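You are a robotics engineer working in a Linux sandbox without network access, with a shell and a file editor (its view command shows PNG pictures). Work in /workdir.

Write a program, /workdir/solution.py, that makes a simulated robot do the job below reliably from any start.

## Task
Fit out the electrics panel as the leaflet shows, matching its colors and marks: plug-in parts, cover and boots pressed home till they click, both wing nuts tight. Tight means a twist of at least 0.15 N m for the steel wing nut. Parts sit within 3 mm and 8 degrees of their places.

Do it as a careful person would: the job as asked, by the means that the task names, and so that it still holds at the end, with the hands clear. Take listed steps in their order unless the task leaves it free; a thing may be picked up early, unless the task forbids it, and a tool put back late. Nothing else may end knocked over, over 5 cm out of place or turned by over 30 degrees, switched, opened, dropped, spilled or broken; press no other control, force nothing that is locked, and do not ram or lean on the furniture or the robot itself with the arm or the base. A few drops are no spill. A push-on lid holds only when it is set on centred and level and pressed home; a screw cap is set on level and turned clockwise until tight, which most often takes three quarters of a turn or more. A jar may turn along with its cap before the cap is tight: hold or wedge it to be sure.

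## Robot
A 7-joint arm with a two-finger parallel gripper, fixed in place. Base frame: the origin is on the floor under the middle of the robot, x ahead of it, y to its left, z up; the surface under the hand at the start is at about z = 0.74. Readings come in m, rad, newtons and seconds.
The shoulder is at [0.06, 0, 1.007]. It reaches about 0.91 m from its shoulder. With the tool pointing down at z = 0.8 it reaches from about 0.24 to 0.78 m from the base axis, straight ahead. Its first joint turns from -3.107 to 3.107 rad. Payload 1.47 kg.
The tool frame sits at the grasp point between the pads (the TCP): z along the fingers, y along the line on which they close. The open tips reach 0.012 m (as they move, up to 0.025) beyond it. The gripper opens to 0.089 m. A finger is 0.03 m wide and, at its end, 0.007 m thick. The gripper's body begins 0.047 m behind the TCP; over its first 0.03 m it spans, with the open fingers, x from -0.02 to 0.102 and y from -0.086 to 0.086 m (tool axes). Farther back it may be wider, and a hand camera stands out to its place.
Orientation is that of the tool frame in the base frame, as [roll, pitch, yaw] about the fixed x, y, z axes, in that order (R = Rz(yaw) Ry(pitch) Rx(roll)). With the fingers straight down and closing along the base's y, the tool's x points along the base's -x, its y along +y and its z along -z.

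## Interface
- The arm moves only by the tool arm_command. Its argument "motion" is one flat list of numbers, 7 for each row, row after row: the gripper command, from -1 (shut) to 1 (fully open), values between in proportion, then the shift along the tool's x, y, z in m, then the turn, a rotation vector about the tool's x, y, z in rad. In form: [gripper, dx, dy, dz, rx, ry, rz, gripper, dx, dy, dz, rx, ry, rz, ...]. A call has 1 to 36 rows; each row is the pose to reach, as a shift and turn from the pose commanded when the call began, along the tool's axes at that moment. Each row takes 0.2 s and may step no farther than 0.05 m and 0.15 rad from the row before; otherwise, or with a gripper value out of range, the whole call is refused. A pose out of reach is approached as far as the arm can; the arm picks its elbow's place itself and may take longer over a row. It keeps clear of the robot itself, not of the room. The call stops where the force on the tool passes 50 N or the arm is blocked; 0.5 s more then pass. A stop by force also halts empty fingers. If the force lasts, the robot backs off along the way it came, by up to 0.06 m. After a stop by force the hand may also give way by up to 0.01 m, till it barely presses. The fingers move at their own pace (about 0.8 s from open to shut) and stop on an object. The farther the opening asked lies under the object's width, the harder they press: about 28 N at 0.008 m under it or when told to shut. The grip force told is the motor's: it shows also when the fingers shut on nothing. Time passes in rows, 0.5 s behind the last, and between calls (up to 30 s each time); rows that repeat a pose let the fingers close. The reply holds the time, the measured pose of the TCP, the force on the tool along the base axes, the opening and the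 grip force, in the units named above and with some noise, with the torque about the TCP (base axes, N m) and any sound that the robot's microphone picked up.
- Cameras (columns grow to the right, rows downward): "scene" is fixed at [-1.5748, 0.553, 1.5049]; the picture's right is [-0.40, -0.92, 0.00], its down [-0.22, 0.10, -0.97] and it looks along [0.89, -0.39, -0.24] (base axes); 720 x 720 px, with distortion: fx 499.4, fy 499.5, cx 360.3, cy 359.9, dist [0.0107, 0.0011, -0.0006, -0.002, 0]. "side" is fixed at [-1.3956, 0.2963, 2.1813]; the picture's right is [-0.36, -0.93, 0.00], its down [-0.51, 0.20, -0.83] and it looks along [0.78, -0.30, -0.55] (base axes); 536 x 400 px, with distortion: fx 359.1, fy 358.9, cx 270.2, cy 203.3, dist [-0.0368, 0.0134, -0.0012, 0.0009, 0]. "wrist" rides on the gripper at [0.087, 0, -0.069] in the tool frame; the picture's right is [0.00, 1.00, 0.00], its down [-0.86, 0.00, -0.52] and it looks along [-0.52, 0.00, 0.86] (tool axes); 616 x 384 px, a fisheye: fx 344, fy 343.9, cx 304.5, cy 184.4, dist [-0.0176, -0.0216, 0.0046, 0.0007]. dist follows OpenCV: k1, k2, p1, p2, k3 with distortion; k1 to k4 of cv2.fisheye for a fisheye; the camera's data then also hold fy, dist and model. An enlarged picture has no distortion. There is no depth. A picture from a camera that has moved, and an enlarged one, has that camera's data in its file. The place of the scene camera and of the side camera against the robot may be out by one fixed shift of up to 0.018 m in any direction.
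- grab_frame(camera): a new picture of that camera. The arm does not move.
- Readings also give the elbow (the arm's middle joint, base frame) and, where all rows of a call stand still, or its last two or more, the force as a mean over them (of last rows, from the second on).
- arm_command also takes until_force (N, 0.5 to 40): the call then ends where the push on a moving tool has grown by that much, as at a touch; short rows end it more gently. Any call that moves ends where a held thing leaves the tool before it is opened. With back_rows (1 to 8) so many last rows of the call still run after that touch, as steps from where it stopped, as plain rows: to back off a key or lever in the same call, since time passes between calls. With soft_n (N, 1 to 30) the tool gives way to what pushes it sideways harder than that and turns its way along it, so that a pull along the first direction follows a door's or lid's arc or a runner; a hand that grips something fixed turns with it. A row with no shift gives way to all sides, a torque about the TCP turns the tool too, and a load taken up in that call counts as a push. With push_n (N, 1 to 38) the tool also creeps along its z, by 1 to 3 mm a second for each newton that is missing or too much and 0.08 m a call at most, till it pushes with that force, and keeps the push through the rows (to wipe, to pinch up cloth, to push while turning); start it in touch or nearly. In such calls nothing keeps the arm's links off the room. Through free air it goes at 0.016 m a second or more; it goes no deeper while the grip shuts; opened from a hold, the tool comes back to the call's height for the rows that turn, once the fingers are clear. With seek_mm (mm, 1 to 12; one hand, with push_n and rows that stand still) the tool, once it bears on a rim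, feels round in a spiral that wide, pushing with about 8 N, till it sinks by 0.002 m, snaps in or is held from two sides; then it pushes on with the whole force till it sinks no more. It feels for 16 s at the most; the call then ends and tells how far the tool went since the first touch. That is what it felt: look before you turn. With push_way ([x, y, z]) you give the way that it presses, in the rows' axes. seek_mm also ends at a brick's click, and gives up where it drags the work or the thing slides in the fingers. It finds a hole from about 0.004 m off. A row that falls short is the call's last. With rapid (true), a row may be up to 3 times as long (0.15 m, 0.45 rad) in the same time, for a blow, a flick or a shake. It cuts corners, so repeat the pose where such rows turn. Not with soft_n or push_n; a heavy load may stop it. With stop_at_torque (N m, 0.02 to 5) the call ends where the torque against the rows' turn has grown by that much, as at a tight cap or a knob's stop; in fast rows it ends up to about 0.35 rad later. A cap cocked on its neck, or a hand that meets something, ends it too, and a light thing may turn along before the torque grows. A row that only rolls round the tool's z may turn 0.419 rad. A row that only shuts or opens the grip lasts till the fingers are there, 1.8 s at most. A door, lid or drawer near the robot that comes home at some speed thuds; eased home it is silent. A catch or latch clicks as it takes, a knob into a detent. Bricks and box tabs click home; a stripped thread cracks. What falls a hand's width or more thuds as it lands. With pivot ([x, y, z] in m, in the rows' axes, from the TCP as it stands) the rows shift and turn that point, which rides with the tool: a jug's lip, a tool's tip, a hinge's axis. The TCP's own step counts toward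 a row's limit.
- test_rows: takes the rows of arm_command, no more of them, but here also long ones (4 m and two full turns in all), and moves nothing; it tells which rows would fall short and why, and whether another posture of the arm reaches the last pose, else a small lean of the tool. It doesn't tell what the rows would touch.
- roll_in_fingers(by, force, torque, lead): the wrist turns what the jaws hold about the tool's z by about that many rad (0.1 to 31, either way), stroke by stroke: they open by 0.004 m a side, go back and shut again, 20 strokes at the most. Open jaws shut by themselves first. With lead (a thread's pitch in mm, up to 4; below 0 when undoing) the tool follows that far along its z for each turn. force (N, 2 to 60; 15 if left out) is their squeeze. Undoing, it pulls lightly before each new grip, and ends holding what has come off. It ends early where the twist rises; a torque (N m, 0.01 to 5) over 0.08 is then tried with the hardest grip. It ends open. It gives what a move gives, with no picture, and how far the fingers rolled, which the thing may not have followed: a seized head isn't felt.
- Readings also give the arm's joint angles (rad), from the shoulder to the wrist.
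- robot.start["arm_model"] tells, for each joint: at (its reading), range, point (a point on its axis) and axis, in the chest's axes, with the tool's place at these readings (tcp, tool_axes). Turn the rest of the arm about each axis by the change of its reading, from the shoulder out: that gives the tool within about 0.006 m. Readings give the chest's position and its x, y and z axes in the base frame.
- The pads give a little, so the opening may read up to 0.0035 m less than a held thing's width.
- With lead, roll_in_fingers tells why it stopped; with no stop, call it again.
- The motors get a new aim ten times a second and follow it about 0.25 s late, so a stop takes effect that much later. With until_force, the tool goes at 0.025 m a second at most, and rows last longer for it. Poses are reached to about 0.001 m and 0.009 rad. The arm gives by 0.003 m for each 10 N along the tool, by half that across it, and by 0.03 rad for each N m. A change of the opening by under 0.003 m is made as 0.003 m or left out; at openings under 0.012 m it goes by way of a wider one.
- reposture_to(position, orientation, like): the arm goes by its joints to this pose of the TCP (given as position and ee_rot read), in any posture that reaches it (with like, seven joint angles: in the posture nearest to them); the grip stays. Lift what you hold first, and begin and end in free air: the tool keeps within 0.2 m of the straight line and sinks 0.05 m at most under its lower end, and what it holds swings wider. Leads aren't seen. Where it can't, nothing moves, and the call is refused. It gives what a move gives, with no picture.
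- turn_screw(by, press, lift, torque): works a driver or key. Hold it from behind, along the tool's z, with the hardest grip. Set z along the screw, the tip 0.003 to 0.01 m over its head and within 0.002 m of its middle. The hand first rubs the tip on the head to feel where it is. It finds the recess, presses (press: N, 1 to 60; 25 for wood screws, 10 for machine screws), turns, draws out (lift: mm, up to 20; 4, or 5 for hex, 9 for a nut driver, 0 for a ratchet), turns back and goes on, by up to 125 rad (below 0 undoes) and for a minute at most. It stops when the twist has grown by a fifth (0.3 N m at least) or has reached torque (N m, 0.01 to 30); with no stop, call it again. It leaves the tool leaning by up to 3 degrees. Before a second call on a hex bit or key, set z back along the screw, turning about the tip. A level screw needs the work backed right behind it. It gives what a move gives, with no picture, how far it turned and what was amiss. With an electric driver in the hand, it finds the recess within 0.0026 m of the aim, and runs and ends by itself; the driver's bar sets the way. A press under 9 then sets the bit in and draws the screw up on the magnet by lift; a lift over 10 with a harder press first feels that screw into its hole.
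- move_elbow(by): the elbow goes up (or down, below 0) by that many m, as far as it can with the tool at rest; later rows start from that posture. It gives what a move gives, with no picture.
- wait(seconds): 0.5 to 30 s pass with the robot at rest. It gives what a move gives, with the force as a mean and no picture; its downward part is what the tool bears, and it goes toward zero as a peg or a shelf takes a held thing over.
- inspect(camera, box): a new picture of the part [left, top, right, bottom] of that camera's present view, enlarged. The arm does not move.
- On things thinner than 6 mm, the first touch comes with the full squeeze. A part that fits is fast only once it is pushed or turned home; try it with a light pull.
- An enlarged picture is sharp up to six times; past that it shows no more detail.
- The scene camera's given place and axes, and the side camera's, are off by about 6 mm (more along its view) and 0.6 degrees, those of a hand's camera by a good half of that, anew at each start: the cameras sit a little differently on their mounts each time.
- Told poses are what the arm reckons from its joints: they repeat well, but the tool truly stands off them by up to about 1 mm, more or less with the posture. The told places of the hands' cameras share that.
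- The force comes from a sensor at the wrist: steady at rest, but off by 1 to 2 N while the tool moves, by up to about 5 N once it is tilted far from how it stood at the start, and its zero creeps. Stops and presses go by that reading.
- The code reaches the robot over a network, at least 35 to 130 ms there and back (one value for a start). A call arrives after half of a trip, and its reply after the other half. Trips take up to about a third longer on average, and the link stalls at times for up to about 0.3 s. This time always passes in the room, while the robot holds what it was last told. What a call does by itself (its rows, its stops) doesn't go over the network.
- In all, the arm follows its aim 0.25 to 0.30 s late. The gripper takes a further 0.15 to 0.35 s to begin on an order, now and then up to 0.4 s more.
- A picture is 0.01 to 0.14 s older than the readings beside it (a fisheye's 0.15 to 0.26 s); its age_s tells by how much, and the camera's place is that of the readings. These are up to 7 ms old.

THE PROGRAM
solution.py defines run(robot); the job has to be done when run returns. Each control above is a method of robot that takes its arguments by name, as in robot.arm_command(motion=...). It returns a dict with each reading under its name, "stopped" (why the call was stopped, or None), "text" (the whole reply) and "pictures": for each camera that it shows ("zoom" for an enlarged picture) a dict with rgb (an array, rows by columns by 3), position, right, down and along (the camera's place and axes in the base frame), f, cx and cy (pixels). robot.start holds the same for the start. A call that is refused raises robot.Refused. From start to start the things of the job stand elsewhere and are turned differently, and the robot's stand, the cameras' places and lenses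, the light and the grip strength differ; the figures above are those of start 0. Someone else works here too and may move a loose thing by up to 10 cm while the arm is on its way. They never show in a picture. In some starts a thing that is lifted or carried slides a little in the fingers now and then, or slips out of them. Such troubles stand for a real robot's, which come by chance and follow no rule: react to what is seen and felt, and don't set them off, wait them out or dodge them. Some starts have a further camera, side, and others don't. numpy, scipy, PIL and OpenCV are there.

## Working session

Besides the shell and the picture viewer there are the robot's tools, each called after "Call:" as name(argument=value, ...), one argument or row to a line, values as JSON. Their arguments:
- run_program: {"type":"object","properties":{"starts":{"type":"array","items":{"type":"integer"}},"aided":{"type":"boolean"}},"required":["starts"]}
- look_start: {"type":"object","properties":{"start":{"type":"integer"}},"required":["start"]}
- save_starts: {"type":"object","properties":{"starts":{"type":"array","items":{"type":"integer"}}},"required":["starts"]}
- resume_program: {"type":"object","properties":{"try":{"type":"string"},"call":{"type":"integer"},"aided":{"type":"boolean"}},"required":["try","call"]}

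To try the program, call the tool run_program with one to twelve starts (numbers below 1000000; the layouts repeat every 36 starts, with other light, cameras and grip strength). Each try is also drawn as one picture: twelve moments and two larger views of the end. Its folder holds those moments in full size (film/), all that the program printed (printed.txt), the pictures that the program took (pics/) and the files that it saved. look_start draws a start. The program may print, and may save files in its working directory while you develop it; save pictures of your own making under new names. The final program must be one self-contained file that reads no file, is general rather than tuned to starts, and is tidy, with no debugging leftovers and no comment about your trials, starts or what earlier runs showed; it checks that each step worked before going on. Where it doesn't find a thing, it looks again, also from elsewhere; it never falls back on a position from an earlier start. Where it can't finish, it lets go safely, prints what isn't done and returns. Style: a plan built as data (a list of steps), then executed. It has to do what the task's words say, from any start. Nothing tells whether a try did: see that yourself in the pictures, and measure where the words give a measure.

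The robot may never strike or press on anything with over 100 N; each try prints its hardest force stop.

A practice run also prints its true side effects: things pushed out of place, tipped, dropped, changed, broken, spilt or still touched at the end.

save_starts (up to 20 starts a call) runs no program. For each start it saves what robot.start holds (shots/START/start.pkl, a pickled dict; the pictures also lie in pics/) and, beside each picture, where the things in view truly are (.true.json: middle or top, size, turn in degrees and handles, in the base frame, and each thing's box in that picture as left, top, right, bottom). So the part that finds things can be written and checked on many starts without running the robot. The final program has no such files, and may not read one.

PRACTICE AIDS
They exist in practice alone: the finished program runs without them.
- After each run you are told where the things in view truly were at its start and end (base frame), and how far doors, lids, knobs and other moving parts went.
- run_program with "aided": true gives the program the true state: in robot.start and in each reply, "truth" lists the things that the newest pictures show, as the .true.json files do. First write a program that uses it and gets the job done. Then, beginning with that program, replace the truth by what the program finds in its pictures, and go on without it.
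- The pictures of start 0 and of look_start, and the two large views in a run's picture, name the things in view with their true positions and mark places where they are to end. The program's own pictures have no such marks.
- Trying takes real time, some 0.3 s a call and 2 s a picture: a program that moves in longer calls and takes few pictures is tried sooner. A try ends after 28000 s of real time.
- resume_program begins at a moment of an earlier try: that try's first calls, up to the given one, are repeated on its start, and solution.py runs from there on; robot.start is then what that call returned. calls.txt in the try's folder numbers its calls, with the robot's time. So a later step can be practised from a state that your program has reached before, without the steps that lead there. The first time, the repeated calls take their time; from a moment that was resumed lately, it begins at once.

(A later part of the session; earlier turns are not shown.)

```bash
cd /workdir; wc -l src/*.py; cat src/60_hands.py src/65_wrench.py
```

```text
   257 src/10_geom.py
   148 src/20_models.py
   142 src/25_kinds.py
   221 src/30_vision.py
   116 src/35_search.py
   260 src/40_arm.py
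   320 src/50_bench.py
   233 src/55_planner.py
   216 src/60_hands.py
    82 src/65_wrench.py
   153 src/70_plan.py
    20 src/80_run.py
  2168 total


# ---------------------------------------------------------------- handling

MOST_PUSH = 45.0
PROBES = [(0, 0), (1.3, 0), (-1.3, 0), (0, 1.3), (0, -1.3), (2.4, 0.8), (-2.4, -0.8), (2.4, -0.8), (-2.4, 0.8)]


class Hands:
    """Takes parts, puts them down and presses them home."""

    def __init__(self, bench, planner):
        self.bench, self.planner, self.arm = bench, planner, bench.arm
        self.load = self.seating = self.width = self.posture = None

    def take(self, thing, move):
        """Grips a part and lifts it."""
        arm, bench = self.arm, self.bench
        goal = thing.pose @ move.hold
        up = way_up(goal)
        arm.grip(move.width + 2 * PLAY)
        arm.travel(shift(HOVER * up) @ goal, bench.obstacles())
        view, others = bench.view(thing.middle(), thing.shape.radius + 6), bench.others(thing)
        poses = [fit(thing.shape, T, [view], (2, 2, 0.05, 0.2, 0.2, 3), (3, 2, 1, 0.6, 0.4), others)
                 for T in (thing.pose, align(thing.kind, thing.pose, view, 5, others))]
        merit, pose = ranked((rating(thing.kind, T, [view], others), T) for T in poses)[0]
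        if merit < 0.7 * GLIMPSE:
            thing.lose()
            raise Trouble(f'the {thing.name} is not where it was')
        thing.pose, goal = pose, pose @ move.hold
        arm.line(shift((HOVER - 8) * up) @ goal)
        if arm.touch(goal, 6, step=5) > 2.5:
            raise Trouble(f'something is in the way of the fingers at the {thing.name}')
        arm.grip(move.width - 10)
        self.load, self.width, self.posture = thing, move.width, arm.aim
        self.seating = self.centred(inverse(arm.pose) @ pose, move.hold)
        thing.lose()
        thing.handled, thing.enough = True, LIKELY
        arm.line(shift(HOVER * up) @ arm.aim, step=12)
        self.feel()

    @staticmethod
    def centred(seating, hold):
        """A part's pose in the hand once the jaws have squared it up."""
        off = seating @ hold
        return shift(off[:3, 3] * (1, 0, 1)) @ spin(rotvec(off)[1] * Y) @ inverse(hold)

    def holding(self):
        return max(self.width - 4, 1.2) < self.arm.gap < self.width + 2

    def feel(self):
        if not self.holding():
            raise Trouble(f'the {self.load.name} is not in the fingers')

    def sight(self, view, others):
        """Measures the held part anew: it sits as it was gripped, unless the view clearly shows that it has slid."""
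        arm, kind = self.arm, KINDS.get(f'squeezed {self.load.name}', self.load.kind)
        pose, jaws = arm.pose @ self.seating, arm.pose[:3, 1]
        middle = carry(pose, kind.shape.middle)
        for shape, T in others:
            if np.linalg.norm(carry(T, shape.middle) - middle) < shape.radius + 120:
                view.discount(shape, T, [(kind.shape, pose), *[other for other in others if other[1] is not T]])
        across = unit(cross(jaws, middle - view.eye))
        downs = [-way_up(arm.pose), arm.pose[:3, :3] @ self.posture[:3, :3].T @ -way_up(self.posture)]
        guesses = [(1.4, across, 0, 0, (0.5, 0.3, 0.03, 0.4, 0.15, 0.4))]
        guesses += [(1.2, down, slide, 0, (2, 0.3, 0.2, 0.4, 0.5, 0.4)) for down in downs for slide in (2, 4, 6, 8)]
        guesses += [(1.0, way, slide, turn, (3, 0.3, 2, 0.4, 8, 0.4)) for turn in (-12, 0, 12)
                    for way, slide in [(downs[0], 5), *itertools.product([across], (-6, -3, 0, 3, 6))]]
        guesses = guesses[:1] if kind.elusive else guesses
        poses = [fit(kind.shape, shift(middle + slide * way) @ spin(turn * DEG * jaws) @ shift(-middle) @ pose, [view], slack,
                     (2.5, 1.6, 1, 0.6, 0.4, 0.3)[odds > 1:], others, frame(way, cross(way, jaws))[:3, :3])
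                 for odds, way, slide, turn, slack in guesses]
        merits = np.array([odds * rating(kind, T, [view], others, 0.2) for (odds, *_), T in zip(guesses, poses)])
        if merits.max() > 0.15:
            self.seating = inverse(arm.pose) @ poses[merits.argmax()]

    def carry_to(self, target):
        self.arm.travel(target @ inverse(self.seating), self.bench.obstacles(), [moved(self.load.shape.cases, self.seating)])
        self.feel()

    def bring(self, target, height, anchor):
        """Carries the part to above a pose, measures it and what it is to go on, and gives the pose as seen from there."""
        arm, bench, thing = self.arm, self.bench, self.load
        self.carry_to(raised(target, height))
        site = carry(target, thing.shape.middle)
        views = [bench.view([site + height * Z, site], thing.shape.radius + 4)]
        if self.width != thing.kind.firm:
            self.sight(views[0], bench.others())
        if anchor is None:
            return target
        views.append(bench.view(site, 70))
        others = bench.others(anchor) + [(thing.shape, arm.pose @ self.seating)]
        seen = fit(anchor.shape, anchor.pose, views, (1, 1, 0.08, 0.05, 0.05, 0.15), (2, 1.4, 1, 0.6, 0.4, 0.3), others)
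        if rating(anchor.kind, seen, views, others) < 0.25 and not anchor.fixed:
            anchor.lose()
            raise Trouble(f'the {anchor.name} is not where it was')
        return seen @ inverse(anchor.pose) @ target

    def lower(self, target, start, end, force):
        """Lowers the part from one height above a pose toward another; tells at which height it met resistance."""
        self.arm.line(raised(target, start) @ inverse(self.seating))
        height = end + self.arm.touch(raised(target, end) @ inverse(self.seating), force, 1.0 + force / 6)
        self.feel()
        return height

    def enter(self, seat, anchor, depth, inside, end, force):
        """Leads the part into a seat that begins `depth` above home, feeling round till it is below `inside`."""
        seen, self.arm.sounds = self.bring(seat, depth + 9, anchor), []
        camera = spin(heading(self.arm.camera()[:3, 3] - seen[:3, 3]) * Z)
        for x, y in PROBES if anchor.fixed else PROBES[:5]:
            height = self.lower(shift(carry(camera, (x, y, 0))) @ seen, depth + 3, end, force)
            if height < inside:
                return seen
            self.arm.line(raised(self.arm.aim, max(depth + 7 - height, 3)))
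        raise Trouble(f'the {self.load.name} does not go in')

    def release(self, play):
        arm, thing = self.arm, self.load
        thing.pose, thing.enough, self.load = arm.pose @ self.seating, GLIMPSE, None
        arm.grip(self.width + 2 * play)
        arm.line(shift(HOVER * way_up(arm.aim)) @ arm.aim, step=12)

    def lay(self, spot):
        """Puts the part down at a halt."""
        thing = self.load
        if spot.anchor is not None and spot.anchor.name == 'rack':
            self.enter(spot.pose, spot.anchor, 6.6, 3.5, -1.5, 3)
        else:
            self.lower(self.bring(spot.pose, 14, spot.anchor), 6, -2, 3)
        self.release(PLAY)
        thing.pose = spot.pose

    def drag(self, thing, move):
        """Slides a part along with a fingertip, bearing on it lightly if the tip has come down on its top."""
        arm = self.arm
        arm.grip(move.gap)
        arm.travel(raised(move.hand, HOVER), self.bench.obstacles())
        arm.line(raised(move.hand, 18))
        if arm.touch(move.hand, 3) > 1.5:
            arm.line(raised(arm.aim, -1.8))
        arm.touch(shift(move.way) @ arm.aim, 15, step=5)
        thing.pose, thing.enough = shift(move.way) @ thing.pose, LIKELY
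        arm.line(shift(-2 * unit(move.way)) @ arm.aim)
        arm.line(raised(arm.aim, HOVER), step=12)

    def relocate(self, thing, move):
        """Brings a part to a halt, and finds out how it has come to lie there."""
        if isinstance(move, Drag):
            self.drag(thing, move)
        else:
            self.take(thing, move)
            self.lay(move.spot)
        self.bench.locate(thing)

    def press(self, thing, seat):
        """Presses on the top of a part with shut fingers; tells whether it clicked or lies at home."""
        arm, bench = self.arm, self.bench
        top, obstacles = carry(seat, thing.shape.hull[:, 2].max() * Z), bench.obstacles(thing)
        goals = [hand_pose(top + fingertip(2) * Z, heading(seat[:3, 0]) + k * np.pi / 2, lean * DEG)
                 for lean in (0, 10, -10) for k in range(4)]
        goal = next((T for T in goals if clearance(moved(hand_boxes(2), T), obstacles)[0] > 0.5
                     and arm.chain.reaches(raised(T, HOVER), T)), None)
        if goal is None:
            raise Trouble(f'there is no way to press the {thing.name}')
        arm.grip(0)
        arm.travel(raised(goal, 24), bench.obstacles())
        arm.line(raised(goal, 16))
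        proud = arm.touch(raised(goal, -3), 4) - 3
        if not -2 < proud < 10:
            raise Trouble(f'the {thing.name} does not stand in its seat')
        clicked = arm.push(goal[2, 3] - 2.5, MOST_PUSH)
        arm.line(raised(goal, HOVER))
        return clicked or proud < 1

    def recover(self):
        """Gets the hand empty and clear of things."""
        arm, thing = self.arm, self.load
        arm.aim = arm.pose
        if thing is not None and thing.fixed:
            return self.release(RELEASE)
        if thing is not None:
            thing.haunts.insert(0, arm.pose[:3, 3])
        if arm.pose[2, 3] < self.bench.table() + 170:
            arm.line(shift(HOVER * way_up(arm.aim)) @ arm.aim, step=12)
        if thing is not None and arm.gripping():
            self.set_aside()
        self.load = None

    def set_aside(self):
        """Puts down whatever is in the fingers, where there is room."""
        arm, thing = self.arm, self.load
        for place in self.planner.clearings(thing):
            pose = spin(heading(place[:3, 0]) * Z) @ self.posture @ self.seating
            hull = carry(pose, thing.shape.hull)
            target = shift(place[:3, 3] - np.r_[hull[:, :2].mean(0), hull[:, 2].min()]) @ pose
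            hand = raised(target, 25) @ inverse(self.seating)
            if arm.chain.reaches(hand) and clearance(moved(hand_boxes(89), hand), self.bench.obstacles())[0] > 3:
                try:
                    arm.travel(hand, self.bench.obstacles(), [moved(thing.shape.cases, self.seating, 5.0)])
                except Trouble:
                    if arm.gripping():
                        continue
                break
        if not arm.gripping():
            return thing.haunts.insert(0, arm.pose[:3, 3])
        arm.touch(raised(arm.aim, self.bench.table() - arm.aim[2, 3]), 4, step=3)
        self.width = arm.gap
        self.release(PLAY)
        thing.enough = LIKELY
        thing.lose()

    def withdraw(self):
        """Leaves the hand empty and well above the work."""
        arm = self.arm
        self.recover()
        arm.line(arm.chain.above(arm.aim, self.bench.table() + 260, arm.joints)[0], step=30)


PITCH, STROKE_END = 1 / (2 * np.pi), 2.6
NUT_HOLD = frame(X, -Z, (0, 0, 11 + fingertip(2.9)))


class Wrench:
    """Turns a wing nut that the fingers hold by its wings."""

    def __init__(self, hands):
        self.hands, self.arm = hands, hands.arm

    def wound_back(self, poses, hold):
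        """That pose of the nut at which the wrist has most room to go clockwise."""
        postures = [self.arm.chain.solve(T @ hold) for T in poses]
        return poses[np.argmin([np.inf if q is None else (q[6] + STROKE_END) % (2 * np.pi) for q in postures])]

    def grasp(self, nut):
        """Takes hold of a nut that is on its rod."""
        arm, hands = self.arm, self.hands
        goal = self.wound_back(nut.kind.twins(nut.pose), NUT_HOLD) @ NUT_HOLD
        arm.grip(16)
        arm.travel(raised(goal, HOVER), hands.bench.obstacles())
        arm.line(raised(goal, 12))
        if arm.touch(goal, 6, step=4) > 2.5:
            raise Trouble('something is in the way of the fingers at the wing nut')
        arm.grip(0)
        hands.load, hands.width, hands.seating = nut, nut.kind.firm, inverse(NUT_HOLD)
        hands.feel()

    def room(self):
        """How far the wrist may still turn, after a new grip if it is near its end."""
        arm, hands = self.arm, self.hands
        if arm.joints[6] > STROKE_END - 0.8:
            axis = ((arm.aim + arm.pose) / 2 @ hands.seating)[:2, 3]
            arm.grip(46)
            arm.line(frame(arm.aim[:3, 0], -Z, np.r_[axis, (arm.aim @ hands.seating)[2, 3]] + NUT_HOLD[:3, 3]))
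            hands.seating = inverse(NUT_HOLD)
            if not arm.twist(-np.pi, 0, 0.35, 0.4):
                raise Trouble('the open fingers have caught on something')
            arm.grip(0)
            hands.feel()
        return STROKE_END - arm.joints[6]

    def start(self):
        """Turns the nut that rests on its rod until a light pull shows that the thread has taken it."""
        arm = self.arm
        start, angle = raised(arm.aim, -1.5), STROKE_END - arm.joints[6]
        for _ in range(3):
            arm.line(start)
            if not arm.twist(angle, PITCH * angle, 0.25, 0.25):
                raise Trouble('the wing nut binds on its rod')
            before = arm.pose[2, 3]
            arm.line(raised(arm.aim, 5), rest=3)
            self.hands.feel()
            if arm.pose[2, 3] - before < 0.8:
                return arm.line(raised(arm.aim, -3.5))
            arm.twist(-angle, 0, 0.3, 0.25)
        raise Trouble('the wing nut does not take its thread')

    def run_down(self, height):
        """Spins the nut down its rod to a height."""
        angle = ((self.arm.aim @ self.hands.seating)[2, 3] - height) / PITCH
        while angle > 0.1:
            stroke = min(angle, self.room())
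            if not self.arm.twist(stroke, PITCH * stroke, 0.26, 0.25):
                return
            angle -= stroke

    def tighten(self, torque):
        """Turns the nut slowly until, at rest, it bears this twist."""
        arm = self.arm
        for _ in range(16):
            stroke = self.room()
            arm.rest()
            if arm.torque[2] < torque / 2 and arm.twist(stroke, PITCH * stroke, 0.07, torque / 2):
                continue
            for _ in range(8):
                arm.line(arm.aim @ spin(0.05 * Z), rest=2)
                if arm.torque[2] > torque:
                    return
        raise Trouble('the wing nut does not come tight')
```

```bash
cd /workdir; cat src/70_plan.py src/80_run.py; cat ed.py mk.py
```

```text
# ---------------------------------------------------------------- the job

# Parts that lie on or against the panel are moved off it while it is still bare.
Clear = collections.namedtuple('Clear', 'parts')
# A part's seat is given in the frame of what it goes on. It meets that `depth` above home, has surely
# entered below `inside`, and is let go no higher than `proud`.
Fit = collections.namedtuple('Fit', 'part on seat depth inside proud finish')
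# A nut is turned until it bears the torque, then undone by an angle.
Tighten = collections.namedtuple('Tighten', 'part on seat torque undo')

FAR_ROD, NEAR_ROD = (70, 95, 103), (-70, 95, 103)
SMALL_PARTS = ['red boot', 'black boot', *[f'{colour} fuse' for colour in FUSES]]
PLAN = [
    Clear([*SMALL_PARTS, 'wing nut']),
    Fit('ignition unit', 'panel', (58, -59, DECK), 8, 7.5, 3, 'press'),
    *[Fit('relay', 'panel', (-6, 11 - 45 * k, DECK), 11, 9, 4, 'press') for k in range(3)],
    Fit('flasher', 'panel', (-6, -124, DECK), 11, 9, 4, 'press'),
    *[Fit(f'{colour} fuse', 'panel', (-62, -12 - 19 * k, DECK), 6.6, 8, 0, 'push') for k, colour in enumerate(FUSES)],
    Fit('cover', 'panel', (-62, -59.5, 17), 21, 7, 1, 'press'),
    Fit('pad', 'panel', (0, 95, 6), 15.5, 10, 7, 'set'),
    Fit('battery', 'panel', (0, 95, 12), 9.5, 4, -1, 'set'),
    Fit('bar', 'panel', (0, 95, 97), 14, 4, 0, 'set'),
    # One nut alone would tip the bar, so both are run down first and then tightened in turn.
    Fit('wing nut', 'panel', FAR_ROD, 8, 7.2, 0, 'screw'),
    Fit('wing nut', 'panel', NEAR_ROD, 8, 7.2, 0, 'screw'),
    Tighten('wing nut', 'panel', NEAR_ROD, 0.3, 1.5),
    *[Tighten('wing nut', 'panel', rod, 0.35, 0) for rod in (FAR_ROD, NEAR_ROD, FAR_ROD)],
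    Fit('red boot', 'battery', (38, -18.8, 85), 8, 9, 0, 'push'),
    Fit('black boot', 'battery', (-38, -18.8, 85), 8, 9, 0, 'push'),
]
SEARCH_ORDER = [['pad', 'rack', 'battery'], ['bar', 'ignition unit'], ['cover', 'flasher'], ['cradle', *['relay'] * 3],
                SMALL_PARTS, ['wing nut'] * 2]
TRIES, HOPS = 8, 6


class Job:
    def __init__(self, robot):
        self.arm = Arm(robot)
        self.bench = Bench(self.arm)
        self.planner = Planner(self.bench)
        self.hands = Hands(self.bench, self.planner)
        self.wrench = Wrench(self.hands)
        self.mishaps = (Trouble, robot.Refused, ArithmeticError, LookupError, ValueError)

    def persist(self, action, *arguments, tries=TRIES):
        """Does something, beginning anew with an empty hand each time it goes wrong."""
        for attempt in range(tries):
            self.planner.whim = min(0.5 * attempt, 2.0)
            try:
                return action(*arguments)
            except self.mishaps as mishap:
                print(f'trying again: {mishap}')
                self.hands.recover()
        raise Trouble(f'it went wrong {tries} times')

    def prepare(self):
        self.bench.find_panel()
        self.bench.calibrate()
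        self.bench.survey(SEARCH_ORDER)

    def crowds(self, thing):
        """Whether a part lies on the panel, or so near that fitted parts would bar the way to it."""
        x, y, _ = carry(inverse(self.bench.panel.pose), thing.middle())
        return abs(x) < (135 if y > 30 else 112) and -163 < y < 180

    def clear(self, thing):
        self.bench.locate(thing)
        for _ in range(HOPS):
            if not self.crowds(thing):
                return
            self.hands.relocate(thing, self.planner.aside(thing))

    def seat(self, step):
        return self.bench.named(step.on).pose @ shift(step.seat)

    def height(self, thing, step):
        """How high a part stands in its seat, or infinity if it is not in it."""
        offset = inverse(self.seat(step)) @ thing.pose
        turned = 0 if step.finish == 'screw' else min(np.linalg.norm(rotvec(T)) for T in thing.kind.twins(offset))
        square = np.hypot(*offset[:2, 3]) < 2.6 and offset[2, 2] > np.cos(8 * DEG) and turned < 9 * DEG
        return offset[2, 3] if square else np.inf

    def fetch(self, thing, step):
        """Gets a part into the hand, with a grip that serves to fit it; gives the seat that goes with this grip."""
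        bench, planner, hands = self.bench, self.planner, self.hands
        for _ in range(HOPS):
            goals = planner.seats(thing, raised(self.seat(step), step.proud), bench.named(step.on))
            move = planner.next_move(thing, goals)
            if isinstance(move, Move) and move.spot in goals:
                hands.take(thing, move)
                return raised(move.spot.pose, -step.proud)
            hands.relocate(thing, move)
        raise Trouble(f'the {thing.name} does not come into the right grip')

    def insert(self, thing, step):
        """Leads a part into its seat and keeps hold of it; gives the seat as seen from there."""
        seat = self.fetch(thing, step)
        if step.finish == 'screw':
            seat = self.wrench.wound_back([seat @ spin(k * 15 * DEG * Z) for k in range(24)], inverse(self.hands.seating))
        return self.hands.enter(seat, self.bench.named(step.on), step.depth, step.inside, step.proud, 8)

    def fit(self, thing, step):
        bench, hands, arm = self.bench, self.hands, self.arm
        if thing.fixed:
            return
        if thing.name.endswith('fuse'):
            bench.locate(bench.named('rack'))
        bench.locate(thing)
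        seat, arm.sounds = self.seat(step), []
        if thing.jammed or self.height(thing, step) > (2.5 if step.finish == 'set' else min(step.inside, step.depth)):
            seat = self.insert(thing, step)
        elif step.finish == 'screw':
            self.wrench.grasp(thing)
        if step.finish == 'screw':
            self.wrench.start()
            thing.fixed = True
            self.wrench.run_down(seat[2, 3] + 1.2)
            return hands.release(RELEASE)
        if hands.load and step.finish == 'push':
            arm.push(arm.pose[2, 3] - 3.5, MOST_PUSH)
        if hands.load:
            hands.release(RELEASE)
        thing.pose = seat
        if step.finish == 'set':
            home = bench.examine(thing) > SURE and abs(self.height(thing, step)) < 2.5
        else:
            home = arm.clicked() or hands.press(thing, seat)
        thing.fixed, thing.jammed = home, not home
        if not home:
            raise Trouble(f'the {thing.name} is not home')

    def tighten(self, step):
        nut = min((thing for thing in self.bench.known() if thing.name == step.part),
                  key=lambda thing: apart(thing.pose, self.seat(step))[0])
        self.wrench.grasp(nut)
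        self.wrench.tighten(step.torque)
        if step.undo:
            self.arm.twist(-step.undo, -PITCH * step.undo, 0.2, 2.0)
        self.hands.release(RELEASE)

    def do(self, step):
        if isinstance(step, Clear):
            for thing in self.bench.known():
                if thing.name in step.parts and self.crowds(thing):
                    with contextlib.suppress(Trouble):
                        self.persist(self.clear, thing, tries=3)
            return
        if isinstance(step, Tighten):
            return self.persist(self.tighten, step)
        thing = next(thing for thing in self.bench.things if thing.name == step.part and not thing.fixed)
        self.persist(self.fit, thing, step)


def describe(step):
    if isinstance(step, Clear):
        return 'clear the panel'
    return f'{"tighten" if isinstance(step, Tighten) else "fit"} the {step.part}'


def run(robot):
    job, steps = Job(robot), list(PLAN)
    try:
        job.persist(job.prepare)
        while steps:
            job.do(steps[0])
            steps.pop(0)
    except job.mishaps as mishap:
        print(f'giving up: {mishap}')
    with contextlib.suppress(*job.mishaps):
        job.hands.withdraw()
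    print(f'not done: {", ".join(map(describe, steps))}' if steps else 'the panel is fitted out')
def sub(f,a,b,n=1):
    f=glob.glob('/workdir/src/%s*.py'%f)[0] if f.isdigit() else f
    s=open(f).read(); assert a in s,(f,a); open(f,'w').write(s.replace(a,b) if n==0 else s.replace(a,b,n))
def cut(f,a,b,new):
    f=glob.glob('/workdir/src/%s*.py'%f)[0] if f.isdigit() else f
    s=open(f).read(); i=s.index(a); k=s.index(b,i) if b else len(s); open(f,'w').write(s[:i]+new+s[k:])
import glob
# mk.py "script body" [state.pkl]
import glob,sys,base64,textwrap
s=''.join(open(f).read() for f in sorted(glob.glob('/workdir/src/[0-9]*.py')))
st=base64.b64encode(open(sys.argv[2],'rb').read()).decode() if len(sys.argv)>2 else ''
body=open(sys.argv[1]).read() if sys.argv[1].endswith('.py') else sys.argv[1]
s+='\n\nSTATE=%r\n'%st+open('/workdir/xr.py').read()+'def script(j):\n    a,b,h=j.arm,j.bench,j.hands\n'+textwrap.indent(body,'    ')+'\n'
open('/workdir/solution.py','w').write(s); compile(s,'solution.py','exec')
```

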